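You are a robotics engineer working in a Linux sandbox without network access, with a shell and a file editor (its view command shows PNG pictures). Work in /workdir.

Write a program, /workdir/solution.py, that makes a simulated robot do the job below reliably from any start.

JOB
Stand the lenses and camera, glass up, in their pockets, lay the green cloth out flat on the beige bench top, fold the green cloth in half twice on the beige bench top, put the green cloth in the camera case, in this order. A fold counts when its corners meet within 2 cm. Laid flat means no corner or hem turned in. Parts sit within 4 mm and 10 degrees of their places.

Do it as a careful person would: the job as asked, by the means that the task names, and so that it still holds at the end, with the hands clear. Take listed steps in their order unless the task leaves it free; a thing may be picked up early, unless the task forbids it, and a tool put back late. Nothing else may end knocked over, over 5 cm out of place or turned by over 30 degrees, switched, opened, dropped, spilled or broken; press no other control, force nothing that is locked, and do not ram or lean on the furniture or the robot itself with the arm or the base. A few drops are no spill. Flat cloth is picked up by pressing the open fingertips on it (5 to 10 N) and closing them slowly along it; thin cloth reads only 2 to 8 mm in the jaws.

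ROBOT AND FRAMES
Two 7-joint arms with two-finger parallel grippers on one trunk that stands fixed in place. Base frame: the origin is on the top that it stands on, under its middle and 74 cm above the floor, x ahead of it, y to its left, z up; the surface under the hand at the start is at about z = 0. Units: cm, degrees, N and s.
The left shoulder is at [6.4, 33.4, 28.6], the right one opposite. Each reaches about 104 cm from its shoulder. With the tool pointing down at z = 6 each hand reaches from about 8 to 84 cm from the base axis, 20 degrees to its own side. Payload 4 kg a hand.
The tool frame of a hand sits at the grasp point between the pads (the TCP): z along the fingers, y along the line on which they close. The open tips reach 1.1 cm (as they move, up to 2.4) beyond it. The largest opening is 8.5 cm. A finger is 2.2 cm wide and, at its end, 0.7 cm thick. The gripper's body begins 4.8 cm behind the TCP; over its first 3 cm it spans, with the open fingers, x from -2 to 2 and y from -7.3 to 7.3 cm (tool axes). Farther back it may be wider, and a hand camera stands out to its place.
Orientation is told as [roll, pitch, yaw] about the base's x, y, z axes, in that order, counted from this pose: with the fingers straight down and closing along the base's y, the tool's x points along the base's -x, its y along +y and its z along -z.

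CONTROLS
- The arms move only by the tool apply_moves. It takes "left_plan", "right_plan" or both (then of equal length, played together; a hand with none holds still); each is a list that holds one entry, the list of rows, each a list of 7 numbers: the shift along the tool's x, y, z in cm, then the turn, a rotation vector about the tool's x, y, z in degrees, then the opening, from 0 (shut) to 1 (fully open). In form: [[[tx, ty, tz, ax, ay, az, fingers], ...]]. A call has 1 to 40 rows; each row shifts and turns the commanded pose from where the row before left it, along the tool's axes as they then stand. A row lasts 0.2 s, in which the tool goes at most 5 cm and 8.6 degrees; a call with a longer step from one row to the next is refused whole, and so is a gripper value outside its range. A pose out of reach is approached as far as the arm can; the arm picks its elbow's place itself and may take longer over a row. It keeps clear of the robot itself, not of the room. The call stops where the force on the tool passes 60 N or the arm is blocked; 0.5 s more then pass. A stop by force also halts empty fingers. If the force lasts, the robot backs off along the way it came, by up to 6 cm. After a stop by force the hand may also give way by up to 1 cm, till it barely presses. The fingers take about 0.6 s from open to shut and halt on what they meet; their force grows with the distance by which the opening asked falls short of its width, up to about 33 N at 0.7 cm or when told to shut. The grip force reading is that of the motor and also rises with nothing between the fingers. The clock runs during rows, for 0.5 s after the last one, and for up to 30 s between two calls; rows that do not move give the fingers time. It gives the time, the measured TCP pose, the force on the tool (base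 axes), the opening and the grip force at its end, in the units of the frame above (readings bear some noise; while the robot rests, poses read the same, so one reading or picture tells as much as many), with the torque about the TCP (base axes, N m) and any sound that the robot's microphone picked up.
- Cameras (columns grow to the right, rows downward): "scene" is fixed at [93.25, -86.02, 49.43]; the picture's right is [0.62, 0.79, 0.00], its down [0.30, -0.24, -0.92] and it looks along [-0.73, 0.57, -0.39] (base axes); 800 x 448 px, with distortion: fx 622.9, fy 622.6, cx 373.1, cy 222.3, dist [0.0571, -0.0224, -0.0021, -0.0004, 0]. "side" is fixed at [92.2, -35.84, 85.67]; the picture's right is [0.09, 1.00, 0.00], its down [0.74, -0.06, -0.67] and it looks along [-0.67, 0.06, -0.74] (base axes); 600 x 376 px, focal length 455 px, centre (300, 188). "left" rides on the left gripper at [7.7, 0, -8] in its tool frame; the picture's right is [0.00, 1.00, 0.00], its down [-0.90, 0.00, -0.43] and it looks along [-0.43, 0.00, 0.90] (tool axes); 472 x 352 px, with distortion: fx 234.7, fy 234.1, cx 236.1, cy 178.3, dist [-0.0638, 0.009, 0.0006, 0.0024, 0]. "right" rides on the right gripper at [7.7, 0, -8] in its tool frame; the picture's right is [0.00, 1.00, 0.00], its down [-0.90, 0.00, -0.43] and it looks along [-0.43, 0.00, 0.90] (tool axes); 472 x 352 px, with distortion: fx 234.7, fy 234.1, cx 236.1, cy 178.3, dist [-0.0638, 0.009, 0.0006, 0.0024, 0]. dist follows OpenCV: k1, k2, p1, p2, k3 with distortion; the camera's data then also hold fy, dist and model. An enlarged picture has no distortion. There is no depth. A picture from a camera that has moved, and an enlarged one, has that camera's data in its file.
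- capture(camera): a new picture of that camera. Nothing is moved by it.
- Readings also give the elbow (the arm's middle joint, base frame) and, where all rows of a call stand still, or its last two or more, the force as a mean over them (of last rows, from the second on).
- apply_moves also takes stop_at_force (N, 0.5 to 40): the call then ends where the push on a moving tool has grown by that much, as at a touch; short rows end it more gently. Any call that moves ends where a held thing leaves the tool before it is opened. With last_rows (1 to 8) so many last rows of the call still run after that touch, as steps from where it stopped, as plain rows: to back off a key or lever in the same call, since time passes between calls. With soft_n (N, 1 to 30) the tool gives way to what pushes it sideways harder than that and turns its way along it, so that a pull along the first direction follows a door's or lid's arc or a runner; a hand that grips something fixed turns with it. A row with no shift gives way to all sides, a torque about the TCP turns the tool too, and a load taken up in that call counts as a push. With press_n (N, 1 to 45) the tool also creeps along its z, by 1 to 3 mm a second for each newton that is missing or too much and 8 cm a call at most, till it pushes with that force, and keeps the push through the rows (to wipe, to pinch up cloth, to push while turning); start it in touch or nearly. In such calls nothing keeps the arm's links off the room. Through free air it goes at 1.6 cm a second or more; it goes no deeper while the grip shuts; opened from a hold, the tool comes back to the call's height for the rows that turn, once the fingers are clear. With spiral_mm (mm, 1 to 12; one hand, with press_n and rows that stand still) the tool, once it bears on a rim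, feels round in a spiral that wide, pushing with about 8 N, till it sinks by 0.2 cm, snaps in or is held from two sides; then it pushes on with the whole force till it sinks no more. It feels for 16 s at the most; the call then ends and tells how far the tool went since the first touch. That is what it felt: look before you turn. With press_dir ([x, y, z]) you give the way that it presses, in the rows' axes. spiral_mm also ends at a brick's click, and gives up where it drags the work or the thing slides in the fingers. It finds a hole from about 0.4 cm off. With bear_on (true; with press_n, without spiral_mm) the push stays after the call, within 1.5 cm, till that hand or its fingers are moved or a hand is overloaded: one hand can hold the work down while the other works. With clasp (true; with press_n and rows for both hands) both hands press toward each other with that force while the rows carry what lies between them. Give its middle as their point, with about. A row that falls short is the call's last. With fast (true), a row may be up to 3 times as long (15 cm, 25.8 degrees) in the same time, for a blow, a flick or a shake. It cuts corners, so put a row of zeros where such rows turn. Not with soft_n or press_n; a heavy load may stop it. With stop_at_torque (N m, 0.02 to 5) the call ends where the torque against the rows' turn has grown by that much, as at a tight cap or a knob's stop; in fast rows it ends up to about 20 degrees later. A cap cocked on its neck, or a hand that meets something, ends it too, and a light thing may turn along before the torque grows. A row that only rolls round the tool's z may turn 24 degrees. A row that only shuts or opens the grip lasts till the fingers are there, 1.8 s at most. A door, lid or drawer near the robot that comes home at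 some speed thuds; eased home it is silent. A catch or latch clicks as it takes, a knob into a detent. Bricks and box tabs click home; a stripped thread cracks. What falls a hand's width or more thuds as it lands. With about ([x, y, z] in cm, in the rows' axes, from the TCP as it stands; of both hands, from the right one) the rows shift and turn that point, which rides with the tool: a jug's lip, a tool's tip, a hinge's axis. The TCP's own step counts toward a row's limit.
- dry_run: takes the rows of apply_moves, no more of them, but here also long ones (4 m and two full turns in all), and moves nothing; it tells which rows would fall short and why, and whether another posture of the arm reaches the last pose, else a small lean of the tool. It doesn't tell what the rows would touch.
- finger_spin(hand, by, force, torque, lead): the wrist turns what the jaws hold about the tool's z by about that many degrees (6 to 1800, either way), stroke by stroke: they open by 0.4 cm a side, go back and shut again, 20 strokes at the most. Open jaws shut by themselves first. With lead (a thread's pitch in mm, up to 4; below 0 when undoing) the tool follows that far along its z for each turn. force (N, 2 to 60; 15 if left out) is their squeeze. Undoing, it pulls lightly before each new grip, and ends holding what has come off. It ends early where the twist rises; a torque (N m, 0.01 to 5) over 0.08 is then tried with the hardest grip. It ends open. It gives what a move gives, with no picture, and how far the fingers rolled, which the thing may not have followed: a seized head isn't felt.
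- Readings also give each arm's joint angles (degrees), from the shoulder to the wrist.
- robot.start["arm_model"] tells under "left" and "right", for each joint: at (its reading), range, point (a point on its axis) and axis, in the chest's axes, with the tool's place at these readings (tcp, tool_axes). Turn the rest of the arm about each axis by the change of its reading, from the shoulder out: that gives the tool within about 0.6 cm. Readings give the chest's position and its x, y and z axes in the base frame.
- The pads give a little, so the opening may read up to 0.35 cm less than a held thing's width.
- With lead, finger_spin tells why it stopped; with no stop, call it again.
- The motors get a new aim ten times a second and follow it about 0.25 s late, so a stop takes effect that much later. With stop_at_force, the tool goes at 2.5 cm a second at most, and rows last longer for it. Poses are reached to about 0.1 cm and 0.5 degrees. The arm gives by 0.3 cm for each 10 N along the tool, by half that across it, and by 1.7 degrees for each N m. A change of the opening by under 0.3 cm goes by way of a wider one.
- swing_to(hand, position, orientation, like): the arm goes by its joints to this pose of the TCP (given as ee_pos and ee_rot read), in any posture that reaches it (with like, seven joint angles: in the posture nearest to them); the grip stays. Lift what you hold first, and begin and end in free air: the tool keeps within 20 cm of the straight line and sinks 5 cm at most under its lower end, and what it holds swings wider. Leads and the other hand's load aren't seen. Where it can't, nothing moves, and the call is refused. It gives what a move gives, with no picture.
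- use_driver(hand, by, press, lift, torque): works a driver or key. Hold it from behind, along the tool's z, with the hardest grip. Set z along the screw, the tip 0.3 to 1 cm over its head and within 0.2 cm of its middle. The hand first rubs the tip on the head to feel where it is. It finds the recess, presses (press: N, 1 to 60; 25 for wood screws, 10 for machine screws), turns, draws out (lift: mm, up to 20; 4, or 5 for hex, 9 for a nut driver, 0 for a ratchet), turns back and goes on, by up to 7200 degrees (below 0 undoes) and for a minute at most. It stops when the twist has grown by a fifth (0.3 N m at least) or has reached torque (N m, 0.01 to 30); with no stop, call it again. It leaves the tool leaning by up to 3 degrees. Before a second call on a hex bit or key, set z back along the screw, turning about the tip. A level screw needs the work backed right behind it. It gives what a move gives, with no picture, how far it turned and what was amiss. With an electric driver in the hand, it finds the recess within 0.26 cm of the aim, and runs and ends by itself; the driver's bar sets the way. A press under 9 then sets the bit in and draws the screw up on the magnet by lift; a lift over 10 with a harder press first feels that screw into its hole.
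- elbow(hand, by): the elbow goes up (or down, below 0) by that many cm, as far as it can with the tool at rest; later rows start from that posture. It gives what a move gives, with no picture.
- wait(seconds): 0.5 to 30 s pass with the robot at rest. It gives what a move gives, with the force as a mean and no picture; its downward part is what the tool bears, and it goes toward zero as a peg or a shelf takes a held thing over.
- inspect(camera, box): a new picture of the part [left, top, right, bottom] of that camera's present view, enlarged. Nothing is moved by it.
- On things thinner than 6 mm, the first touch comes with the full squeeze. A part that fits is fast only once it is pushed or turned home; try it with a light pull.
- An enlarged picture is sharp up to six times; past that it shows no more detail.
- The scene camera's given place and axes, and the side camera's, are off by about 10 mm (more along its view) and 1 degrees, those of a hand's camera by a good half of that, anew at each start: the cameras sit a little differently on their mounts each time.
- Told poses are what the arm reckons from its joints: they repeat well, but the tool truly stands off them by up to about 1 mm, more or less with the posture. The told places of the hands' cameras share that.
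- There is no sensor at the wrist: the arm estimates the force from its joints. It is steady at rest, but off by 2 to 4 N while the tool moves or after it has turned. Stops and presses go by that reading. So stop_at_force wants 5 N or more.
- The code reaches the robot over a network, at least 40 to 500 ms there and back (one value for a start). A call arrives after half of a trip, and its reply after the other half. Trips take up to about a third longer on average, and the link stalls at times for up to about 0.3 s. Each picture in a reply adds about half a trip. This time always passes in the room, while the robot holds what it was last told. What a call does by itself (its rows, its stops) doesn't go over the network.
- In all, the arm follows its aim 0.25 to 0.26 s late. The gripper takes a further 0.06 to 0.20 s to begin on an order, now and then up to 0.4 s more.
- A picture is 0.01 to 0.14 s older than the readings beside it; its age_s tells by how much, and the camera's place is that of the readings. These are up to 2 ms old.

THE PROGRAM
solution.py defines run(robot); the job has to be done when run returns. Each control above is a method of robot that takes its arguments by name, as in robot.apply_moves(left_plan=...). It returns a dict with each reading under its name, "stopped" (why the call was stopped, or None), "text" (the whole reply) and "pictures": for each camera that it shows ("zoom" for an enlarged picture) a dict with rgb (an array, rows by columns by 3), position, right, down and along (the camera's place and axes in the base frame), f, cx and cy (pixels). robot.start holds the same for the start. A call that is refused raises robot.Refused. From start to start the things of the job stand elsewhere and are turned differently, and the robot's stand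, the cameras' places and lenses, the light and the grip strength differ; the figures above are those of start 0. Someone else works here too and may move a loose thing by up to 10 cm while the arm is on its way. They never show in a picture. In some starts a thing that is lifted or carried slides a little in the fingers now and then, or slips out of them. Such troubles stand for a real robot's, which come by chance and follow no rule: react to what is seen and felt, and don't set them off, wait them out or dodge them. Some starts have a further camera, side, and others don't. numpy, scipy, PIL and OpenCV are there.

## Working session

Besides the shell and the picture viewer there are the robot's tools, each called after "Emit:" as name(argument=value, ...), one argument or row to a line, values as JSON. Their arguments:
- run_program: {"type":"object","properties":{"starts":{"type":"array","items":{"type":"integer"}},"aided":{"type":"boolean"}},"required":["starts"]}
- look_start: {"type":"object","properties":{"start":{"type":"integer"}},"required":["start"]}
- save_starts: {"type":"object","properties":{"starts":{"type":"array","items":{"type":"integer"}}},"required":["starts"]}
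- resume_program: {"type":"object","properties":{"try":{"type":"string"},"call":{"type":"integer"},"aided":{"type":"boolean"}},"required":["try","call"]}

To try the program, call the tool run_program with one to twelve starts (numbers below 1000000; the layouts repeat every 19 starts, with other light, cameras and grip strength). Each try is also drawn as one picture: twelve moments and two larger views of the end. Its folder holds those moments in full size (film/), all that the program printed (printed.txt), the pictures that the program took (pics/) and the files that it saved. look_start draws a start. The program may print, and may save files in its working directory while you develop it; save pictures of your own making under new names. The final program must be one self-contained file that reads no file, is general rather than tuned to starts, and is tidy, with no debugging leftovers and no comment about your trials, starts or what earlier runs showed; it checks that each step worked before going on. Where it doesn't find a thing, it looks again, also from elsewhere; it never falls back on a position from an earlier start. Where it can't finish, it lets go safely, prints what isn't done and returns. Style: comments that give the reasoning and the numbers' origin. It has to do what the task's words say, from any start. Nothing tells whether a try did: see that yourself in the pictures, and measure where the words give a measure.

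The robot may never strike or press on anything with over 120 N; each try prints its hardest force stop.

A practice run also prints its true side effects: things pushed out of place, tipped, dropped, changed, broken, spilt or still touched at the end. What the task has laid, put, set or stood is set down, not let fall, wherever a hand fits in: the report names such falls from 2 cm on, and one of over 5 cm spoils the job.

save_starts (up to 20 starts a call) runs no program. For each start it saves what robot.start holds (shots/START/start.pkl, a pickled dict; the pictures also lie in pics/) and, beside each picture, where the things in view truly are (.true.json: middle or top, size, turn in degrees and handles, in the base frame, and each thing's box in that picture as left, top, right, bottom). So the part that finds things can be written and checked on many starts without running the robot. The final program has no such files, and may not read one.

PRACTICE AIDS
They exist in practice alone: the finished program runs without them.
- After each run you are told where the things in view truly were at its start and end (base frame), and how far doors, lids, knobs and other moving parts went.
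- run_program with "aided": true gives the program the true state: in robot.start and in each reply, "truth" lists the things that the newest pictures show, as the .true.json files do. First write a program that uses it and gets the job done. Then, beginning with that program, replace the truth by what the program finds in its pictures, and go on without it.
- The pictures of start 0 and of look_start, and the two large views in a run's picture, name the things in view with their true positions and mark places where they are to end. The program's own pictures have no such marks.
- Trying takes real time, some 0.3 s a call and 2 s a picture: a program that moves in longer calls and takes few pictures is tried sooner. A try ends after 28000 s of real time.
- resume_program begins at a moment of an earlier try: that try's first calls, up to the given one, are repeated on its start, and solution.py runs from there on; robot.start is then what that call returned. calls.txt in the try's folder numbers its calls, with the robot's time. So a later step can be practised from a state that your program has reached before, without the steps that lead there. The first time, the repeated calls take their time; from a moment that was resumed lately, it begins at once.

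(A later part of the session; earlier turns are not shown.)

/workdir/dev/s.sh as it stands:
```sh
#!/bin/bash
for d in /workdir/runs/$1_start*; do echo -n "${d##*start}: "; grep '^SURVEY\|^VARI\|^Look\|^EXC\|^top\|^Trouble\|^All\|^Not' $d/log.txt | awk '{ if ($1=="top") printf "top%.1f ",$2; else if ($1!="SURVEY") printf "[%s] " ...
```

```bash
cd /workdir && cat src/h_cloth.py
```

```text
# ---------------------------------------------------------------- spreading and folding the cloth

CLOTH = 35.1  # its side, measured lying flat
NEAR_LEFT, NEAR_RIGHT, FAR_RIGHT, FAR_LEFT = range(4)
UNTIDY, FLAT, HALVED, QUARTERED, PACKED = range(5)
# For each stage: the sides as they show in pictures, by how much they may be off, and how far the
# outline may stay from their corners and stray from their lines. A tip that is turned in shows by
# half its length. Corners that miss each other by the 2 cm allowed add 1 cm across the fold, and
# leave a notch about as deep.
LOOKS = {FLAT: (35.25, 1.15, 1.05, 1.35), HALVED: ((35.6, 17.7), (1.3, 1.0), 1.3, 1.3),
         QUARTERED: (17.9, 1.2, 1.15, 1.15)}


class NotSeen(Trouble):
    """A picture shows no cloth."""


class Folding:
    """Lays the cloth flat, folds it twice and puts it in the case.

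    All of it is done by one move: hang the cloth in front of the bench and draw it in over the
    edge. What hangs is pulled straight by its own weight, so nothing can turn under."""

    INSET, HEM_BITE, R1, SWERVE, ROUNDS = 3.8, 2.2, 3.5, -50, 24

    def __init__(self, scene):
        self.scene, self.rig, self.fingers = scene, scene.rig, Fingers(scene)
        # The work is done to the right of the board, where both arms reach.
        self.board_y = scene.case.board.to_base([0, Case.BOARD[0][1], 0])[1]
        self.left_y = min(self.board_y - 3.5, -17)
        self.middle = np.array([25, scene.case.origin[1] - 60, 0])  # where to look first
        self.edge_x = None
        self.stage = UNTIDY

    def run(self):
        """Looks at the cloth and does the step that is due, over and over."""
        tries = 0  # at this stage; after two, the cloth is shaken out afresh
        for _ in range(self.ROUNDS):
            try:
                self.put_down()
                self.edge_x = self.edge_x or self.find_edge()
                outline = self.survey()
                stage = self.judge(outline)
                tries, self.stage = 1 + tries * (stage == self.stage), stage
                if stage == PACKED:
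                    return
                if stage > UNTIDY and tries < 3:
                    (self.halve, self.quarter, self.pack)[stage - FLAT](outline)
                elif self.hem_lies_open(outline, [FAR_LEFT, FAR_RIGHT]) and tries < 5:
                    self.lay_again(outline)
                elif self.hem_lies_open(outline, [NEAR_RIGHT, FAR_RIGHT]) and tries < 4:
                    # Laying opens a hem only if it hangs lowest. The corners pass the board on a circle of 25 cm.
                    self.middle = np.array([36, self.left_y - 22.5, 0])
                    self.fingers.turn_round(outline.middle, self.middle)
                else:
                    self.stage, tries = UNTIDY, 0
                    self.shake_out(outline)
            except Trouble as trouble:
                print(f"Looking again: {trouble}.")

    def find_edge(self):
        self.make_room()
        for x, y in ((50, -20), (58, -12), (44, -26)):
            spot = np.array([x, self.left_y + y, 0])
            edge_x = front_edge(self.scene.look_at("right", spot, 44), spot[1])
            if edge_x:
                return edge_x
        raise Trouble("the bench's front edge isn't to be seen")

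    def make_room(self):
        self.scene.travel("left", (np.array([40, max(self.left_y, self.middle[1]) + 32, 30]), tool_axes(150)))

    def outline_in(self, view):
        rim = cloth_rim(view)
        if rim is None:
            raise NotSeen("the cloth isn't to be seen")
        return Outline(view, rim, self.scene.case.height(Outline(view, rim).middle) + 0.15)

    def see(self, hand, middle, distance):
        """The outline in a picture from above that is about square to the bench."""
        twist = wrap(180 - easy_yaw(hand, middle)) if hand == "right" else 0
        return self.outline_in(self.scene.look_at(hand, middle, distance, twist=twist))

    def survey(self):
        """The whole outline, wherever on the bench the cloth is."""
        distance = (47, 40, 30, 30)[self.stage]
        for first in [self.middle] + [np.array([35, self.board_y + y, 0]) for y in (-20, -50, 10)]:
            self.middle = first
            with contextlib.suppress(NotSeen):
                for _ in range(3):
                    self.make_room()
                    outline = self.see("right", self.middle - (1.5, 0, 0), distance)
                    off, self.middle, distance = length(outline.middle - self.middle), outline.middle, 47
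                    if not outline.cut_off and off < 6:
                        return outline
            distance = 47
        raise Trouble("the cloth isn't to be seen")

    def judge(self, outline):
        """The stage that the outline shows: the next one, still the same, or else UNTIDY."""
        corners, gaps = outline.corners()
        sides = length(corners - np.roll(corners, -1, axis=0))
        # Its top is up to 1.5 cm over the floor, so at the wall it shows 0.6 cm beyond it.
        if within(self.scene.case.to_own(outline.points), *Case.BAY, 0.6).all():
            # The corners were clamped together all the way; a layer that fell out would change the area.
            kept = self.stage == QUARTERED and 290 < outline.area < 345 and gaps[NEAR_LEFT] < 1.2
            return PACKED if kept else UNTIDY
        may_advance = corners[:, 0].max() < self.edge_x + 1.2  # a step counts only on the bench top
        for stage, (wanted, slack, gap, stray) in LOOKS.items():
            if (0 <= stage - self.stage <= may_advance and corners[:, 1].max() < self.board_y + 0.5
                    and np.all(abs(sides.reshape(2, 2) - wanted) < slack)
                    and gaps.max() < gap and outline.waviness(corners) < stray):
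                return stage if stage < QUARTERED or self.top_reaches(corners[FAR_RIGHT], outline.middle) else UNTIDY
        return UNTIDY

    def top_reaches(self, corner, middle):
        """Whether the top layer ends at this corner of the outline too. Seen aslant from outside, one
        that is short, raised or turned back shows behind it; a neat one does by 1.3 cm."""
        inward = unit(middle - corner)
        view = self.scene.look_at("right", corner, 20, 45, bearing(inward), points=corner + 2 * inward + circle(5, 0, 12))
        trace("top", length(view.on_plane(top_face(view), 0.4) - corner).min(initial=9))
        return length(view.on_plane(top_face(view), 0.4) - corner).min(initial=9) < 2.5

    def hem_lies_open(self, outline, ends):
        """Whether the cloth is spread, with the hem between these two corners straight and whole."""
        corners, gaps = outline.corners()
        return (outline.area > 0.7 * CLOTH ** 2 and gaps[ends].max() < 2
                and -0.7 < length(np.subtract(*corners[ends])) - CLOTH < 1.7)

    def routes(self, tips, hang, end, swerve=0):
        """For each hand the places that its fingertips pass from tips on, each with the bearing in
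        which the cloth is to trail: straight up, so that nothing is dragged askew; out, till after
        three steps it hangs, hang cm long, in front of the bench; and in, till the left one is at end.
        The way bends by swerve degrees at its end."""
        line = at_height(tips[1] - tips[0], 0)
        skew = wrap(bearing(line) + 90)
        x, y, z = end
        aside = 0.08 * swerve  # so that the hand on the inside of the curve doesn't back up
        lifted = at_height(tips[0], min(hang + 4, 20))
        out = np.array([self.edge_x + 5, y + aside, hang + 4])
        steps = [(lifted, skew), ((lifted + out) / 2, skew / 2), (out, 0),
                 (at_height(out, min(0.45 * hang, 12)), 0), ((self.edge_x, out[1], 5), 0)]
        if swerve:
            steps += [((x - 1, out[1], 3.5), 0), ((x - 2, y + 0.8 * aside, 3.2), swerve / 3),
                      ((x - 1.6, y + 0.4 * aside, 3.0), swerve / 1.5), (end, swerve)]
        else:
            steps += [((x + 6, y, 3.5), 0), ((x + 3, y, z + 1.2), 0), (end, 0)]
        return {hand: [(left + k * length(line) * heading(trail - 90), trail) for left, trail in steps]
                for k, hand in enumerate(HANDS)}

    def draw_in(self, outline, pinches, *way):
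        """Makes these pinches, the left hand's first, and takes the cloth along the routes for that
        way. Both hands move as one piece and lean only as the cloth can bend: it keeps any shear."""
        fingers = self.fingers
        routes = self.routes([pinch.spot for pinch in pinches], *way)
        fingers.take(outline, {
            hand: pinch._replace(route=[(place, trail - route[0][1]) for place, trail in (*route[:3:2], route[-1])])
            for pinch, (hand, route) in zip(pinches, routes.items())})
        ways = {hand: [(place, turn(UP, trail - route[0][1]) @ self.rig.pose(hand)[1], trail) for place, trail in route]
                for hand, route in self.routes(list(map(fingers.tip, HANDS)), *way).items()}
        fingers.carry({hand: steps[:1] for hand, steps in ways.items()}, speed=12, rest=1)
        trace("HANG", self)
        fingers.carry({hand: steps[1:3] for hand, steps in ways.items()}, rest=2)
        trace("HANG", self)
        fingers.carry({hand: steps[3:] for hand, steps in ways.items()})

    def stretch_and_draw(self, yaws, hang, span, end_x):
        """Hangs what the hands hold in front of the bench, pulls it taut, to this span at most, and
        draws it in till the hands are at end_x. The tools have the first pair of yaws in the air
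        and the second on the bench."""
        fingers = self.fingers

        def follow(tips, yaws, steps, **options):
            routes = self.routes(tips, hang, np.array([end_x, self.left_y - 2, 1.8]))
            fingers.carry({hand: [(place, tool_axes(yaw + trail)) for place, trail in routes[hand][steps]]
                           for yaw, hand in zip(yaws, HANDS)}, **options)

        follow(list(map(fingers.tip, HANDS)), yaws[0], slice(3), rest=2)
        self.rig.move({"right": [easy_pose("right", fingers.tip("left") - (0, span, 0), tool_axes(yaws[0][1]))]},
                      speed=2.5, stop_at_force=10)
        trace("stretched", length(fingers.tip("right") - fingers.tip("left")))
        trace("HANG", self)
        follow([fingers.tip("left"), fingers.tip("right") + (0, 0.8, 0)], yaws[1], slice(2, None))

    def take_first(self, hand, outline, pinches, tries=4):
        """Makes the first of these pinches that the hand can get at, a little askew if need be."""
        for wanted in pinches:
            edge = wanted.spot - wanted.at_edge * (wanted.opening - 1.4) * heading(wanted.way)
            options = [wanted._replace(spot=edge + turn(UP, off) @ (wanted.spot - edge), way=wanted.way + off)
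                       for off in (0, 20, -20, 40, -40)]
            costs = [abs(pinch.way - wanted.way) / 4 + self.fingers.plan({hand: pinch})[0] for pinch in options]
            if min(costs) < 60 and edge[0] < self.edge_x - 1:
                return self.fingers.take(outline, {hand: options[np.argmin(costs)]}, tries)
        raise Trouble("the cloth can't be got at")

    def take_corner(self, outline, tip, depth, overhang):
        """Slides the cloth, by a spot so deep inside the corner at tip, till that corner stands out so far
        over the bench's edge, and clamps it. Gives the outline as it then lay."""
        inward = outline.corner(tip).inward
        corner = outline.farthest(inward + 180, tip) - 0.4 * heading(inward)
        # Pointing inward, the right hand reaches the edge only in front of its own shoulder.
        goal = np.array([self.edge_x + overhang, np.clip(tip[1], -41, min(self.board_y - 15, -26)), 0])
        for _ in range(3):
            spot = corner + depth * heading(inward)
            self.fingers.slide(outline, spot, inward + 90, goal - (depth, 0, 0) - spot, wrap(180 - inward))
            outline = self.see("right", goal - (11, 0, 0), 34)
            corner, inward = outline.farthest(0) + (0.4, 0, 0), 180
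            beyond = outline.points[outline.points[:, 0] > self.edge_x, 1]
            if len(beyond):  # it droops, so its length is told from its width at the edge
                corner = np.array([self.edge_x + np.ptp(beyond) / 2.25, beyond.mean(), 0])
            trace("beyond", corner[0] - self.edge_x, outline.points[:, 0].max() - self.edge_x)
            if overhang - 0.45 < corner[0] - self.edge_x < 4.3:  # a longer one would fold in the pads
                self.fingers.clamp(np.array([self.edge_x, corner[1], 0]))
                return outline
        raise Trouble("the corner doesn't come to hang over the edge")

    def shake_out(self, outline):
        """Gets two neighbouring corners into the hands and lays the cloth out.

        Hung from a point of its hem, its lowest point is a corner. Hung from both, its lowest point
        is a neighbour of that corner."""
        fingers = self.fingers
        tips = sorted(outline.tips(), key=lambda tip: tip.angle / 10 - length(tip.place - outline.middle)
                      - 0.3 * tip.place[0])
        pinches = [edge_pinch(tip.place, tip.inward, 3.0) for tip in tips if tip.place[1] < self.board_y - 3]
        if outline.area > min(450, 0.8 * np.prod(outline.extents)):
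            # It lies spread or folded. A low ridge takes the top layer alone; and it is made well
            # off a corner, since hung from two opposite ones, the others hang together.
            hems = [outline.beside(tip.place, along) for along in (12, -12)
                    for tip in sorted(tips, key=lambda tip: tip.place @ heading(135))]
            pinches = [ridge_pinch(hem.place + 4 * heading(hem.inward), hem.inward + 90, 3.2) for hem in hems]
        pinches += [ridge_pinch((outline.middle + tip.place) / 2, 90, 5.0) for tip in tips]
        # Should it hang over the edge, a pinch close to it could let it slide off.
        self.take_first("right", outline, sorted(pinches, key=lambda pinch: pinch.spot[0] > self.edge_x - 7))

        self.take_tail()
        self.stretch_and_draw([(180, 150)] * 2, 31, 40, self.edge_x - 28)
        fingers.release({"right": 2.5 * heading(180)})
        aside = tool_axes(180, 25, -90)  # the wrist leans away from the right forearm
        fingers.carry({"left": [(fingers.tip("left") + (6, 0, 2), aside)]})

        self.middle = np.array([44, self.left_y - CLOTH / 2, 0])
        outline = self.see("right", self.middle + (3, -3, 0), 38)
        apex = max(outline.tips(180), key=lambda tip: tip.place[0] - tip.angle / 20)
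        trace("apex", apex, length(apex.place - fingers.tip("left")))
        if apex.angle > 140 or not 18 < length(apex.place - fingers.tip("left")) < CLOTH + 1:
            raise Trouble("the lowest point wasn't the next corner")
        # In all, the left hand gives 1.5 cm more slack than the slide takes up.
        fingers.carry({"left": [(fingers.tip("left") + (max(self.edge_x - 1.8 - apex.place[0], 0), 0, 0), aside)]})
        self.take_corner(outline, apex.place, 7.5, 2.7)
        self.stretch_and_draw([(90, 90), (45, 135)], CLOTH - 2, CLOTH - 2, self.edge_x - CLOTH)
        self.smooth_out()

    def take_tail(self):
        """Draws what the right hand holds over the bench's edge, and pinches its tail with the left."""
        fingers, y = self.fingers, self.left_y - 7
        start, axes = fingers.tip("right"), tool_axes(165)
        # It hangs up to 47 cm long, its corners up to 10 cm off the plumb line.
        out = self.edge_x + 11
        fingers.carry({"right": [((max(start[0], 34), start[1] + np.clip(y - start[1], -5, 5), 33), axes),
                                 ((48, y, 49), axes), ((out, y, 48), axes)]}, speed=20, rest=2)
        fingers.carry({"right": [((out, y, 18), axes), ((33, y, 14), axes)]}, speed=20)
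        self.middle = np.array([40, y - 5, 0])
        for z in (14, 20, 24, 28, 31):
            fingers.carry({"right": [((24, y - 14, z), axes)]})
            outline = self.see("left", np.array([46, y - 3, 0]), 34)
            tail = max(outline.tips(180), key=lambda tip: tip.place @ heading(15) - tip.angle / 20)
            trace("tail", tail)
            if outline.points[:, 0].max() > self.edge_x - 4:
                continue
            if length(tail.place - at_height(fingers.tip("right"), 0)) < 17:  # side by side, the hands need 15 cm
                break
            # A tail that is rolled to a point stands off the bench. The tilted finger would pass over a flat one.
            pinch = (edge_pinch(tail.place, tail.inward, 2.7) if tail.angle < 85 else
                     ridge_pinch(tail.place + 2.7 * heading(tail.inward), tail.inward, 3.2))
            if attempt(lambda: self.take_first("left", outline, [pinch], 2), 1):
                return
        raise Trouble("the cloth's tail can't be got hold of")

    def smooth_out(self):
        self.fingers.release(dict.fromkeys(HANDS, 2.5 * heading(180)), smooth=True)
        self.middle = np.array([self.edge_x - 2 - CLOTH / 2, self.left_y - CLOTH / 2, 0])

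    def lay_again(self, outline):
        """Lays the cloth out by its far hem, which the last laying left straight."""
        corners, gaps = outline.corners()
        hem = corners[FAR_RIGHT] - corners[FAR_LEFT]
        # The fingers keep off a corner or side that is turned in, or they would crease it so.
        insets = np.maximum(1.1 + 1.4 * gaps + max(CLOTH - 0.7 - length(hem), 0), self.INSET)
        pinches = [edge_pinch(outline.beside(corners[k] + side * insets[k] * unit(hem)).place, bearing(hem) - 90,
                              self.HEM_BITE) for k, side in ((FAR_LEFT, 1), (FAR_RIGHT, -1))]
        self.draw_in(outline, pinches, CLOTH - self.HEM_BITE - 1,
                     (self.edge_x - 1.5 - CLOTH + self.HEM_BITE, self.left_y - insets[FAR_LEFT], 1.8))
        self.smooth_out()

    def halve(self, outline):
        """Lifts the line between the middles of the left and right hems. Both halves then hang from it,
        corner to corner, and are laid down together.

        The cloth keeps the shear that it lies with, so the line is turned most of the way toward
        square to those hems."""
        sides = outline.corners()[0][[[NEAR_LEFT, FAR_LEFT], [NEAR_RIGHT, FAR_RIGHT]], :]
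        ends = sides.mean(axis=1)
        across = unit((sides[:, 1] - sides[:, 0]).sum(axis=0))
        ends -= 0.7 * ((ends[1] - ends[0]) @ across) * np.outer((-0.5, 0.5), across)
        along = unit(ends[1] - ends[0])
        pinches = [ridge_pinch(end + ((outline.beside(end).place - end) @ along + inset) * along, bearing(along) + 90, self.R1)
                   for end, inset in zip(ends, (2.2, -2.2))]
        self.draw_in(outline, pinches, (CLOTH - self.R1) / 2, (self.edge_x - 14, self.left_y - 1.5, 1.8), self.SWERVE)
        self.middle = at_height(sum(map(self.fingers.tip, HANDS)) / 2 + 7 * heading(self.SWERVE), 0)
        self.fingers.release(dict.fromkeys(HANDS, -2.5 * heading(self.SWERVE)))

    def quarter(self, outline):
        """Takes the halved cloth by its left end, draws it in lengthwise, and brings that end back
        over onto the other."""
        rig, fingers = self.rig, self.fingers
        outline = self.take_corner(outline, outline.corners()[0][FAR_LEFT], 7.5, 3.6)
        # The left hand pinches the end 2 cm from the first fold; there the top layer carries both.
        spine = outline.corner(outline.farthest(90))
        hem = heading(spine.inward + 45)
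        pinch = edge_pinch(outline.beside(spine.place + 2.0 * hem).place, spine.inward - 45, 2.8, drop=0.2)
        y, turned = self.left_y - 4, wrap(180 - pinch.way)
        way = CLOTH - 2, (self.edge_x - CLOTH + 1, y, 5)
        fingers.take(outline, {"left": pinch._replace(route=[(np.array([self.edge_x - 2, y, 2]), turned)])})
        tips = list(map(fingers.tip, HANDS))
        inset = turn(UP, turned) @ at_height(tips[0] - spine.place, 0)
        left_axes, right_axes = turn(UP, turned) @ rig.pose("left")[1], tool_axes(45, 35, 135)

        # The hands are only 12 cm apart, so their wrists lean away from each other.
        routes = self.routes(tips, *way)
        ways = {"left": [(place, turn(UP, trail) @ left_axes, -25) for place, trail in routes["left"]],
                "right": [(place, tool_axes(90 + trail / 2, 25, 90 + trail), trail) for place, trail in routes["right"]]}
        fingers.carry({hand: steps[:3] for hand, steps in ways.items()}, rest=2)
        # Going back up and down at 45 degrees, they neither lift the lower half nor drag over it.
        for steps, axes in zip(ways.values(), (left_axes, right_axes)):
            steps += [(steps[-1][0] + (12.5, 0, 9), *steps[-1][1:]), (steps[-1][0] + (21, 0, 3), axes, 0)]
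        fingers.carry({hand: steps[3:] for hand, steps in ways.items()}, rest=1)

        left, right = map(self.corner_below, HANDS)
        skew = turn(UP, bearing(left - right) - 90)
        # Let go from this height, the ends fall outward by a little more than the fingers had of them.
        left, right = left + skew @ (inset + (1.3, 0, 0)), right + skew @ (-1.85, 1.8, 0)
        left = right + length(tips[0] - tips[1]) * unit(left - right)
        trace("BELOW", left, right)
        fingers.carry({"left": [(at_height(left, 2.3), skew @ left_axes, 0)],
                       "right": [(at_height(right, 1.6), skew @ right_axes, 135)]}, speed=8, rest=1)
        trace("HANG", self)
        fingers.release({"left": 1.8 * skew @ heading(0)}, 2.8)
        fingers.release({"right": 4 * skew @ heading(-45)}, 2.5)
        self.middle = (left + right) / 2 - (6, 0, 0)

    def corner_below(self, hand):
        """The corner of the cloth's far end on that hand's side."""
        guess = np.array([self.edge_x - 3.2, self.fingers.tip(hand)[1] + 1 + 2.5 * SIDE[hand], 0])
        return self.outline_in(self.rig.look(hand)).farthest(45 * SIDE[hand], guess)

    def pack(self, outline):
        """Lifts the folded cloth by its four corners, which keeps them together, and lays it into the
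        case along the bay's diagonal. Its lower tip trips on the rim, so it can't turn under."""
        scene, fingers = self.scene, self.fingers
        scene.measure_case("left")
        scene.park("left")
        self.take_corner(outline, outline.farthest(-25), 11, 3.6)
        bay = scene.case.to_base([*np.mean(Case.BAY, axis=0), Case.BAY_Z])
        trail = bearing(scene.case.axes[:, 0]) - 45
        # Of its 25 cm from corner to corner, 22 hang under the fingers and 9 lie between them and its middle.
        start, end = fingers.tip("right"), bay - 9 * heading(trail) + 1.4 * UP
        upright, leaning = tool_axes(trail - 90), tool_axes(trail - 90, 20, trail)
        fingers.carry({"right": [(start + (-4, 0, 11), tool_axes(90, 15, 180)), (start + (-8, 0, 26), tool_axes(90)),
                                 (at_height(end + 30 * heading(trail), 27), upright),
                                 (at_height(end + 30 * heading(trail), 24), upright)]}, rest=2)
        fingers.carry({"right": [(at_height(end + 24 * heading(trail), 22), upright),
                                 (end + 3 * heading(trail) + 1.5 * UP, leaning, trail), (end, leaning, trail)]},
                      speed=12, rest=1)
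        trace("HANG", self)
        fingers.release({"right": -2.2 * heading(trail)}, 2.2)  # as much as the bay's corner has room for
        self.middle = at_height(bay, 0)

    def put_down(self):
        """If a step was broken off: takes an empty hand out of the way, brings what is still held over
        the work place, and lets go of it."""
        fingers, rig = self.fingers, self.rig
        tips = {hand: fingers.tip(hand) for hand in HANDS if fingers.holds(hand)}
        for hand in HANDS:
            if hand not in tips and (tips or fingers.tip(hand)[2] < 6):
                rig.move({hand: [(*easy_pose(hand, fingers.tip(hand) + (0, SIDE[hand] * aside, 6), rig.pose(hand)[1]), 4.0)
                                 for aside in (0, 10)]})
        if tips and max(tip[2] for tip in tips.values()) > 3.5:
            x, y, z = np.max(list(tips.values()), axis=0)
            aside = min(self.left_y - (4 if len(tips) == 2 else 10) - y, 0)
            rig.move({hand: [easy_pose(hand, at_height(tip + (to_x - x, aside, 0), height), rig.pose(hand)[1])
                             for to_x, height in ((x, max(z, 8)), (32, max(z, 28)), (26, 3))]
                      for hand, tip in tips.items()}, speed=15)
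            self.middle = at_height(np.mean(list(map(fingers.tip, tips)), axis=0) + (8, 0, 0), 0)
        if tips:
            fingers.release({hand: 3 * unit(at_height(fingers.tip(hand) - self.middle, 0)) for hand in tips})
```

Emit:
run_program(
  starts=[171,172,173,174,175,176,177,181,182,183,184,185],
  aided=true,
)

```text
start 171: the program ran to its end; ended at 686 s after 305 calls; force stops 0; side effects: none; picture: runs/026_start171/film.png
truly, at the start (base frame, cm): silver lens middle [45.5, 8.2, 2.8], turned -157.0 degrees; black lens middle [30.3, 17.3, 2.7], turned -10.0 degrees; gold lens middle [51.9, 5.3, 3.0], turned 37.0 degrees; blue camera middle [50.6, 14.5, 2.0], turned 2.0 degrees; green cloth middle [27.1, -67.5, 1.6], its own corners [[22.1, -74.5, 0.1], [17.9, -68.2, 0.1], [40.0, -69.1, 0.1], [25.5, -75.7, 0.1]], 27% lying open; beige bench top top [16.5, -19.5, 0.0], turned 90.0 degrees; camera case top [39.9, -9.0, 1.3], turned 90.0 degrees; camera kit board middle [36.5, -4.5, 0.5], turned 90.0 degrees; camera case middle [36.5, -9.0, 2.2], turned 90.0 degrees
truly, at the end (base frame, cm): silver lens middle [24.8, -17.4, 3.6], turned -123.0 degrees; black lens middle [24.9, -11.8, 4.4], turned 66.0 degrees; gold lens middle [24.9, -6.2, 3.8], turned 68.0 degrees; blue camera middle [24.9, -0.6, 3.7], turned -90.0 degrees; green cloth middle [34.8, -43.0, 0.1], its own corners [[14.6, -57.4, 0.1], [49.0, -62.5, 1.1], [55.0, -28.1, 0.3], [23.4, -27.1, 1.0]], 97% lying open; beige bench top top [16.5, -19.5, 0.0], turned 90.0 degrees; camera case top [39.9, -9.0, 1.3], turned 90.0 degrees; camera kit board middle [36.5, -4.5, 0.5], turned 90.0 degrees; camera case middle [36.5, -9.0, 2.2], turned 90.0 degrees

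start 172: the program ran to its end; ended at 646 s after 275 calls; force stops 0; side effects: none; picture: runs/026_start172/film.png
truly, at the start (base frame, cm): silver lens middle [51.8, 7.2, 2.8], turned 45.0 degrees; black lens middle [33.1, 8.6, 3.6], turned 64.0 degrees; gold lens middle [43.8, 23.5, 2.1], turned -167.0 degrees; blue camera middle [40.0, 14.5, 2.0], turned 169.0 degrees; green cloth middle [28.1, -77.1, 1.7], its own corners [[29.9, -85.4, 0.1], [19.5, -80.7, 0.2], [36.5, -66.8, 0.1], [33.5, -82.6, 0.1]], 23% lying open; beige bench top top [16.5, -19.5, 0.0], turned 90.0 degrees; camera case top [39.9, -9.0, 1.3], turned 90.0 degrees; camera kit board middle [36.5, -4.5, 0.5], turned 90.0 degrees; camera case middle [36.5, -9.0, 2.2], turned 90.0 degrees
truly, at the end (base frame, cm): silver lens middle [25.0, -17.3, 3.6], turned -43.0 degrees; black lens middle [24.9, -11.8, 4.4], turned -89.0 degrees; gold lens middle [24.9, -6.2, 3.8], turned 178.0 degrees; blue camera middle [25.0, -0.7, 3.7], turned -90.0 degrees; green cloth middle [39.7, -8.4, 1.6], its own corners [[31.5, 0.4, 1.4], [31.8, 0.3, 1.9], [31.8, 0.2, 1.8], [30.8, -0.3, 1.7]], 26% lying open; beige bench top top [16.5, -19.5, 0.0], turned 90.0 degrees; camera case top [39.9, -9.0, 1.3], turned 90.0 degrees

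start 173: the program ran to its end; ended at 756 s after 309 calls; force stops 0; side effects: none; picture: runs/026_start173/film.png
truly, at the start (base frame, cm): silver lens middle [42.5, 14.3, 1.9], turned -89.0 degrees; black lens middle [38.0, 8.0, 3.6], turned -99.0 degrees; gold lens middle [54.9, 10.7, 2.1], turned 26.0 degrees; blue camera middle [34.6, 19.2, 2.0], turned 90.0 degrees; green cloth middle [24.6, -73.0, 1.5], its own corners [[24.4, -80.4, 0.1], [15.1, -78.6, 0.1], [33.2, -68.0, 0.1], [28.7, -79.7, 0.2]], 25% lying open; beige bench top top [16.5, -19.5, 0.0], turned 90.0 degrees; camera case top [39.9, -9.0, 1.3], turned 90.0 degrees; camera kit board middle [36.5, -4.5, 0.5], turned 90.0 degrees; camera case middle [36.5, -9.0, 2.2], turned 90.0 degrees
truly, at the end (base frame, cm): silver lens middle [24.9, -17.3, 3.6], turned -93.0 degrees; black lens middle [25.0, -11.7, 4.4], turned 109.0 degrees; gold lens middle [24.9, -6.2, 3.8], turned -11.0 degrees; blue camera middle [25.0, -0.6, 3.7], turned 91.0 degrees; green cloth middle [38.7, -44.1, 0.1], its own corners [[21.8, -25.6, 0.1], [57.1, -28.6, 0.1], [54.3, -63.0, 0.1], [20.0, -58.7, 1.9]], 97% lying open; beige bench top top [16.5, -19.5, 0.0], turned 90.0 degrees; camera case top [39.9, -9.0, 1.3], turned 90.0 degrees; camera kit board middle [36.5, -4.5, 0.5], turned 90.0 degrees; camera case middle [36.5, -9.0, 2.2], turned 90.0 degrees

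start 174: the program ran to its end; ended at 599 s after 237 calls; force stops 0; side effects: none; picture: runs/026_start174/film.png
truly, at the start (base frame, cm): silver lens middle [53.9, 49.9, 1.9], turned -162.0 degrees; black lens middle [36.7, 40.5, 3.6], turned -156.0 degrees; gold lens middle [31.6, 35.6, 3.0], turned 71.0 degrees; blue camera middle [42.8, 44.6, 2.4], turned -61.0 degrees; green cloth middle [23.2, -37.6, 2.0], its own corners [[19.7, -47.1, 0.1], [14.1, -37.3, 0.2], [32.0, -37.2, 0.1], [25.2, -44.0, 0.1]], 22% lying open; beige bench top top [16.5, 10.5, 0.0], turned 90.0 degrees; camera case top [39.9, 21.0, 1.3], turned 90.0 degrees; camera case middle [36.5, 21.0, 2.2], turned 90.0 degrees; camera kit board middle [36.5, 25.5, 0.5], turned 90.0 degrees
truly, at the end (base frame, cm): silver lens middle [24.9, 12.7, 3.6], turned 164.0 degrees; black lens middle [24.9, 18.3, 4.4], turned 154.0 degrees; gold lens middle [24.9, 23.8, 3.8], turned 70.0 degrees; blue camera middle [24.9, 29.4, 3.7], turned -90.0 degrees; green cloth middle [39.8, 21.7, 1.7], its own corners [[31.2, 29.5, 1.5], [30.7, 29.4, 1.4], [30.9, 29.5, 1.4], [31.2, 29.8, 1.6]], 25% lying open; beige bench top top [16.5, 10.5, 0.0], turned 90.0 degrees; camera case top [39.9, 21.0, 1.3], turned 90.0 degrees

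start 175: the program ran to its end; ended at 742 s after 322 calls; force stops 0; side effects: none; picture: runs/026_start175/film.png
truly, at the start (base frame, cm): silver lens middle [51.7, 13.4, 2.4], turned 142.0 degrees; black lens middle [29.2, 6.0, 3.6], turned -3.0 degrees; gold lens middle [33.8, 15.3, 1.1], turned -179.0 degrees; blue camera middle [26.1, 21.8, 2.0], turned -97.0 degrees; green cloth middle [26.1, -71.9, 1.7], its own corners [[26.2, -82.3, 0.1], [17.0, -76.5, 0.1], [33.8, -69.0, 0.1], [29.9, -76.2, 0.2]], 22% lying open; beige bench top top [16.5, -19.5, 0.0], turned 90.0 degrees; camera case top [39.9, -9.0, 1.3], turned 90.0 degrees; camera kit board middle [36.5, -4.5, 0.5], turned 90.0 degrees; camera case middle [36.5, -9.0, 2.2], turned 90.0 degrees
truly, at the end (base frame, cm): silver lens middle [24.9, -17.4, 3.6], turned 105.0 degrees; black lens middle [24.9, -11.8, 4.4], turned -151.0 degrees; gold lens middle [25.0, -6.2, 3.8], turned 92.0 degrees; blue camera middle [25.0, -0.6, 3.7], turned -90.0 degrees; green cloth middle [23.5, -46.4, 1.8], its own corners [[34.1, -45.5, 2.2], [25.6, -40.8, 0.9], [34.1, -41.8, 0.1], [27.9, -42.2, 1.6]], 17% lying open; beige bench top top [16.5, -19.5, 0.0], turned 90.0 degrees; camera case top [39.9, -9.0, 1.3], turned 90.0 degrees; camera kit board middle [36.5, -4.5, 0.5], turned 90.0 degrees; camera case middle [36.5, -9.0, 2.2], turned 90.0 degrees

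start 176: the program ran to its end; ended at 777 s after 301 calls; force stops 0; side effects: none; picture: runs/026_start176/film.png
truly, at the start (base frame, cm): silver lens middle [45.8, 10.8, 2.8], turned 53.0 degrees; black lens middle [27.7, 6.5, 3.6], turned -69.0 degrees; gold lens middle [54.3, 6.0, 2.1], turned 79.0 degrees; blue camera middle [29.8, 21.2, 2.0], turned 48.0 degrees; green cloth middle [21.8, -78.6, 2.0], its own corners [[21.3, -86.5, 0.1], [12.6, -82.6, 1.3], [27.6, -73.3, 0.3], [23.7, -85.7, 0.1]], 19% lying open; beige bench top top [16.5, -19.5, 0.0], turned 90.0 degrees; camera case top [39.9, -9.0, 1.3], turned 90.0 degrees; camera kit board middle [36.5, -4.5, 0.5], turned 90.0 degrees; camera case middle [36.5, -9.0, 2.2], turned 90.0 degrees
truly, at the end (base frame, cm): silver lens middle [24.9, -17.3, 3.6], turned 35.0 degrees; black lens middle [25.0, -11.8, 4.4], turned -67.0 degrees; gold lens middle [24.9, -6.2, 3.8], turned -60.0 degrees; blue camera middle [25.0, -0.7, 3.7], turned 91.0 degrees; green cloth middle [39.9, -8.5, 1.7], its own corners [[31.1, -0.9, 2.9], [32.0, 0.1, 2.5], [31.6, -0.1, 2.8], [32.7, -1.6, 1.3]], 25% lying open; beige bench top top [16.5, -19.5, 0.0], turned 90.0 degrees; camera case top [39.9, -9.0, 1.3], turned 90.0 degrees

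start 177: the program ran to its end; ended at 985 s after 357 calls; force stops 0; side effects: none; picture: runs/026_start177/film.png
truly, at the start (base frame, cm): silver lens middle [44.6, 14.4, 1.9], turned 19.0 degrees; black lens middle [51.6, 14.8, 1.4], turned -175.0 degrees; gold lens middle [33.3, 14.7, 1.1], turned -179.0 degrees; blue camera middle [55.5, 5.9, 2.0], turned 180.0 degrees; green cloth middle [28.1, -74.6, 1.9], its own corners [[26.9, -81.3, 0.1], [18.8, -74.3, 0.1], [39.7, -71.5, 0.1], [30.5, -81.5, 0.2]], 22% lying open; beige bench top top [16.5, -19.5, 0.0], turned 90.0 degrees; camera case top [39.9, -9.0, 1.3], turned 90.0 degrees; camera kit board middle [36.5, -4.5, 0.5], turned 90.0 degrees; camera case middle [36.5, -9.0, 2.2], turned 90.0 degrees
truly, at the end (base frame, cm): silver lens middle [31.2, -0.6, 3.1], turned 180.0 degrees; black lens middle [24.9, -11.8, 4.4], turned 146.0 degrees; gold lens middle [24.9, -6.3, 3.8], turned -140.0 degrees; blue camera middle [24.9, -0.6, 3.7], turned 90.0 degrees; green cloth middle [28.1, -74.6, 1.9], its own corners [[26.9, -81.3, 0.1], [18.8, -74.3, 0.1], [39.7, -71.5, 0.1], [30.5, -81.5, 0.2]], 22% lying open; beige bench top top [16.5, -19.5, 0.0], turned 90.0 degrees; camera case top [39.9, -9.0, 1.3], turned 90.0 degrees

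start 181: the program ran to its end; ended at 724 s after 284 calls; force stops 0; side effects: none; picture: runs/026_start181/film.png
truly, at the start (base frame, cm): silver lens middle [47.6, 13.6, 2.4], turned -94.0 degrees; black lens middle [38.4, 7.1, 3.6], turned 174.0 degrees; gold lens middle [52.4, 10.8, 3.0], turned -122.0 degrees; blue camera middle [33.6, 14.6, 2.4], turned -169.0 degrees; green cloth middle [24.9, -75.2, 1.8], its own corners [[23.6, -84.9, 0.1], [15.5, -78.7, 0.1], [34.7, -73.0, 0.1], [26.4, -82.2, 0.2]], 24% lying open; beige bench top top [16.5, -19.5, 0.0], turned 90.0 degrees; camera case top [39.9, -9.0, 1.3], turned 90.0 degrees; camera kit board middle [36.5, -4.5, 0.5], turned 90.0 degrees; camera case middle [36.5, -9.0, 2.2], turned 90.0 degrees
truly, at the end (base frame, cm): silver lens middle [24.9, -17.4, 3.6], turned -55.0 degrees; black lens middle [24.9, -11.8, 4.4], turned 68.0 degrees; gold lens middle [24.9, -6.2, 3.8], turned -124.0 degrees; blue camera middle [25.0, -0.7, 3.7], turned -90.0 degrees; green cloth middle [31.4, -45.8, 0.2], its own corners [[54.7, -58.0, 0.2], [20.9, -56.7, 0.2], [20.7, -27.5, 2.3], [19.6, -58.2, 0.5]], 53% lying open; beige bench top top [16.5, -19.5, 0.0], turned 90.0 degrees; camera case top [39.9, -9.0, 1.3], turned 90.0 degrees; camera kit board middle [36.5, -4.5, 0.5], turned 90.0 degrees; camera case middle [36.5, -9.0, 2.2], turned 90.0 degrees

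start 182: the program ran to its end; ended at 843 s after 319 calls; force stops 0; side effects: none; picture: runs/026_start182/film.png
truly, at the start (base frame, cm): silver lens middle [39.0, 8.5, 2.8], turned 85.0 degrees; black lens middle [25.1, 7.3, 3.6], turned 90.0 degrees; gold lens middle [48.8, 11.4, 3.0], turned -37.0 degrees; blue camera middle [28.1, 22.4, 2.0], turned -46.0 degrees; green cloth middle [27.0, -72.6, 2.0], its own corners [[26.6, -82.1, 0.1], [17.3, -76.5, 0.1], [34.3, -68.1, 0.1], [28.7, -77.9, 1.4]], 24% lying open; beige bench top top [16.5, -19.5, 0.0], turned 90.0 degrees; camera case top [39.9, -9.0, 1.3], turned 90.0 degrees; camera kit board middle [36.5, -4.5, 0.5], turned 90.0 degrees; camera case middle [36.5, -9.0, 2.2], turned 90.0 degrees
truly, at the end (base frame, cm): silver lens middle [24.9, -17.3, 3.6], turned 100.0 degrees; black lens middle [25.0, -11.7, 4.4], turned 81.0 degrees; gold lens middle [24.9, -6.2, 3.8], turned -36.0 degrees; blue camera middle [25.0, -0.7, 3.7], turned -90.0 degrees; green cloth middle [52.5, -30.8, 0.0], its own corners [[59.4, -32.6, -6.3], [60.1, -32.6, -6.0], [54.8, -45.2, 0.1], [54.5, -44.6, 1.6]], 28% lying open; beige bench top top [16.5, -19.5, 0.0], turned 90.0 degrees; camera case top [39.9, -9.0, 1.3], turned 90.0 degrees; camera kit board middle [36.5, -4.5, 0.5], turned 90.0 degrees; camera case middle [36.5, -9.0, 2.2], turned 90.0 degrees

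start 183: the program ran to its end; ended at 531 s after 232 calls; force stops 0; side effects: none; picture: runs/026_start183/film.png
truly, at the start (base frame, cm): silver lens middle [54.5, 43.1, 1.9], turned 120.0 degrees; black lens middle [25.1, 37.3, 3.6], turned 90.0 degrees; gold lens middle [35.1, 43.8, 2.1], turned -87.0 degrees; blue camera middle [42.2, 43.6, 2.5], turned -40.0 degrees; green cloth middle [28.9, -43.8, 1.8], its own corners [[25.2, -51.5, 0.1], [18.7, -43.2, 0.5], [36.4, -43.7, 1.6], [31.0, -51.4, 0.1]], 22% lying open; beige bench top top [16.5, 10.5, 0.0], turned 90.0 degrees; camera case top [39.9, 21.0, 1.3], turned 90.0 degrees; camera kit board middle [36.5, 25.5, 0.5], turned 90.0 degrees; camera case middle [36.5, 21.0, 2.2], turned 90.0 degrees
truly, at the end (base frame, cm): silver lens middle [24.9, 12.7, 3.6], turned 78.0 degrees; black lens middle [25.0, 18.2, 4.4], turned 78.0 degrees; gold lens middle [25.0, 23.8, 3.8], turned -166.0 degrees; blue camera middle [25.0, 29.4, 3.7], turned -90.0 degrees; green cloth middle [39.4, 21.1, 1.6], its own corners [[31.2, 30.1, 1.5], [31.0, 29.1, 1.4], [31.2, 29.4, 1.4], [31.4, 30.1, 1.6]], 26% lying open; beige bench top top [16.5, 10.5, 0.0], turned 90.0 degrees; camera case top [39.9, 21.0, 1.3], turned 90.0 degrees

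start 184: the program ran to its end; ended at 544 s after 229 calls; force stops 0; side effects: none; picture: runs/026_start184/film.png
truly, at the start (base frame, cm): silver lens middle [43.8, 13.5, 2.4], turned 6.0 degrees; black lens middle [47.2, 5.7, 3.6], turned 176.0 degrees; gold lens middle [51.5, 10.7, 3.0], turned 46.0 degrees; blue camera middle [29.3, 22.9, 2.0], turned -13.0 degrees; green cloth middle [28.3, -78.8, 2.0], its own corners [[24.3, -89.9, 0.1], [18.5, -78.2, 0.2], [39.1, -76.5, 1.3], [33.1, -85.4, 0.3]], 20% lying open; beige bench top top [16.5, -19.5, 0.0], turned 90.0 degrees; camera case top [39.9, -9.0, 1.3], turned 90.0 degrees; camera kit board middle [36.5, -4.5, 0.5], turned 90.0 degrees; camera case middle [36.5, -9.0, 2.2], turned 90.0 degrees
truly, at the end (base frame, cm): silver lens middle [24.8, -17.3, 3.6], turned 17.0 degrees; black lens middle [24.9, -11.7, 4.4], turned 168.0 degrees; gold lens middle [24.9, -6.2, 3.8], turned 76.0 degrees; blue camera middle [25.0, -0.6, 3.7], turned 90.0 degrees; green cloth middle [39.6, -8.9, 1.6], its own corners [[31.4, -0.3, 1.9], [31.2, -0.8, 1.5], [31.2, -0.5, 1.4], [31.4, -0.3, 2.0]], 26% lying open; beige bench top top [16.5, -19.5, 0.0], turned 90.0 degrees; camera case top [39.9, -9.0, 1.3], turned 90.0 degrees

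start 185: the program ran to its end; ended at 526 s after 233 calls; force stops 0; side effects: none; picture: runs/026_start185/film.png
truly, at the start (base frame, cm): silver lens middle [37.6, 44.4, 1.9], turned 56.0 degrees; black lens middle [35.5, 51.7, 2.7], turned -39.0 degrees; gold lens middle [55.9, 33.6, 2.1], turned -158.0 degrees; blue camera middle [29.3, 36.7, 2.9], turned -99.0 degrees; green cloth middle [22.5, -39.7, 1.8], its own corners [[22.8, -47.0, 0.1], [13.5, -44.0, 0.1], [30.1, -31.0, 0.1], [26.9, -45.6, 0.2]], 24% lying open; beige bench top top [16.5, 10.5, 0.0], turned 90.0 degrees; camera case top [39.9, 21.0, 1.3], turned 90.0 degrees; camera kit board middle [36.5, 25.5, 0.5], turned 90.0 degrees; camera case middle [36.5, 21.0, 2.2], turned 90.0 degrees
truly, at the end (base frame, cm): silver lens middle [24.9, 12.8, 3.6], turned -6.0 degrees; black lens middle [24.9, 18.3, 4.4], turned -135.0 degrees; gold lens middle [24.9, 23.8, 3.8], turned 75.0 degrees; blue camera middle [24.9, 29.4, 3.7], turned -90.0 degrees; green cloth middle [39.7, 21.8, 1.6], its own corners [[31.2, 30.0, 1.5], [30.8, 29.2, 1.4], [31.4, 30.0, 1.4], [30.9, 30.0, 1.7]], 25% lying open; beige bench top top [16.5, 10.5, 0.0], turned 90.0 degrees; camera case top [39.9, 21.0, 1.3], turned 90.0 degrees
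```

```bash
cd /workdir/dev && ./s.sh 026; for s in 171 173 175 177 181 182 176; do echo == $s; grep -v '^ *$' ../runs/026_start$s/printed.txt | grep -iE "again|not |trouble|Error|time|isn't|can't" | head -20; done
```

```text
171: [VARIANT 0] [the silver lens isn't where it was] hea>0 sha>1 hal>2(0.5) qua>0(1.4) [the cloth has slipped out.] sha>0 sha>0 686s/3823
172: [VARIANT 1] hea>0 [Trouble: the cloth can't be got at.] [Trouble: the fingers get no firm hold of the clo] [the cloth's tail can't be got hold of.] sha>0 sha>1 hal>2(0.4) top1.3 qua>3(1.5) pac>4(1.2) [All done.] 646s/2949
173: [VARIANT 2] hea>0 [Trouble: the cloth can't be got at.] sha>0 lay>0 lay>1 hal>2(1.2) top2.6 qua>0(1.6) sha>0 lay>0 756s/3812
174: [VARIANT 3] hea>0 sha>1 hal>2(0.8) top0.7 qua>3(0.3) pac>4(0.7) [All done.] 599s/2869
175: [VARIANT 4] hea>0 sha>0 lay>1 hal>2(1.4) top3.9 qua>0(2.0) [the corner doesn't come to hang over the edge.] sha>0 [the cloth's tail can't be got hold of.] sha>0 742s/3943
176: [VARIANT 5] hea>0 sha>0 tur>0 lay>0 lay>1 hal>2(2.5) top1.5 qua>3(1.1) pac>4(2.4) [All done.] 777s/3752
177: [VARIANT 6] [stopped in row 18 (left hand): the held thing le] [Not done: standing the silver lens in its pocket] 985s/1910
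181: [VARIANT 10] hea>0 sha>0 lay>1 hal>2(3.0) qua>0(11.5) sha>0 723s/3799
182: [VARIANT 11] hea>0 [Trouble: the cloth can't be got at.] [Trouble: the cloth can't be got at.] [Trouble: the cloth can't be got at.] [the cloth's tail can't be got hold of.] sha>0 sha>0 [Trouble: the fingers get no firm hold of the clo] sha>0 tur>0 lay>1 hal>2(1.3) qua>0(15.3) 842s/4224
183: [VARIANT 12] hea>0 sha>1 hal>2(0.3) top0.8 qua>3(0.8) pac>4(1.1) [All done.] 531s/2619
184: [VARIANT 13] hea>0 sha>1 hal>2(0.3) top1.1 qua>3(0.6) pac>4(0.7) [All done.] 544s/2855
185: [VARIANT 14] hea>0 sha>1 hal>2(0.5) top0.7 qua>3(1.3) pac>4(1.0) [All done.] 526s/2600
== 171
== 173
== 175
== 177
== 181
== 182
== 176
```

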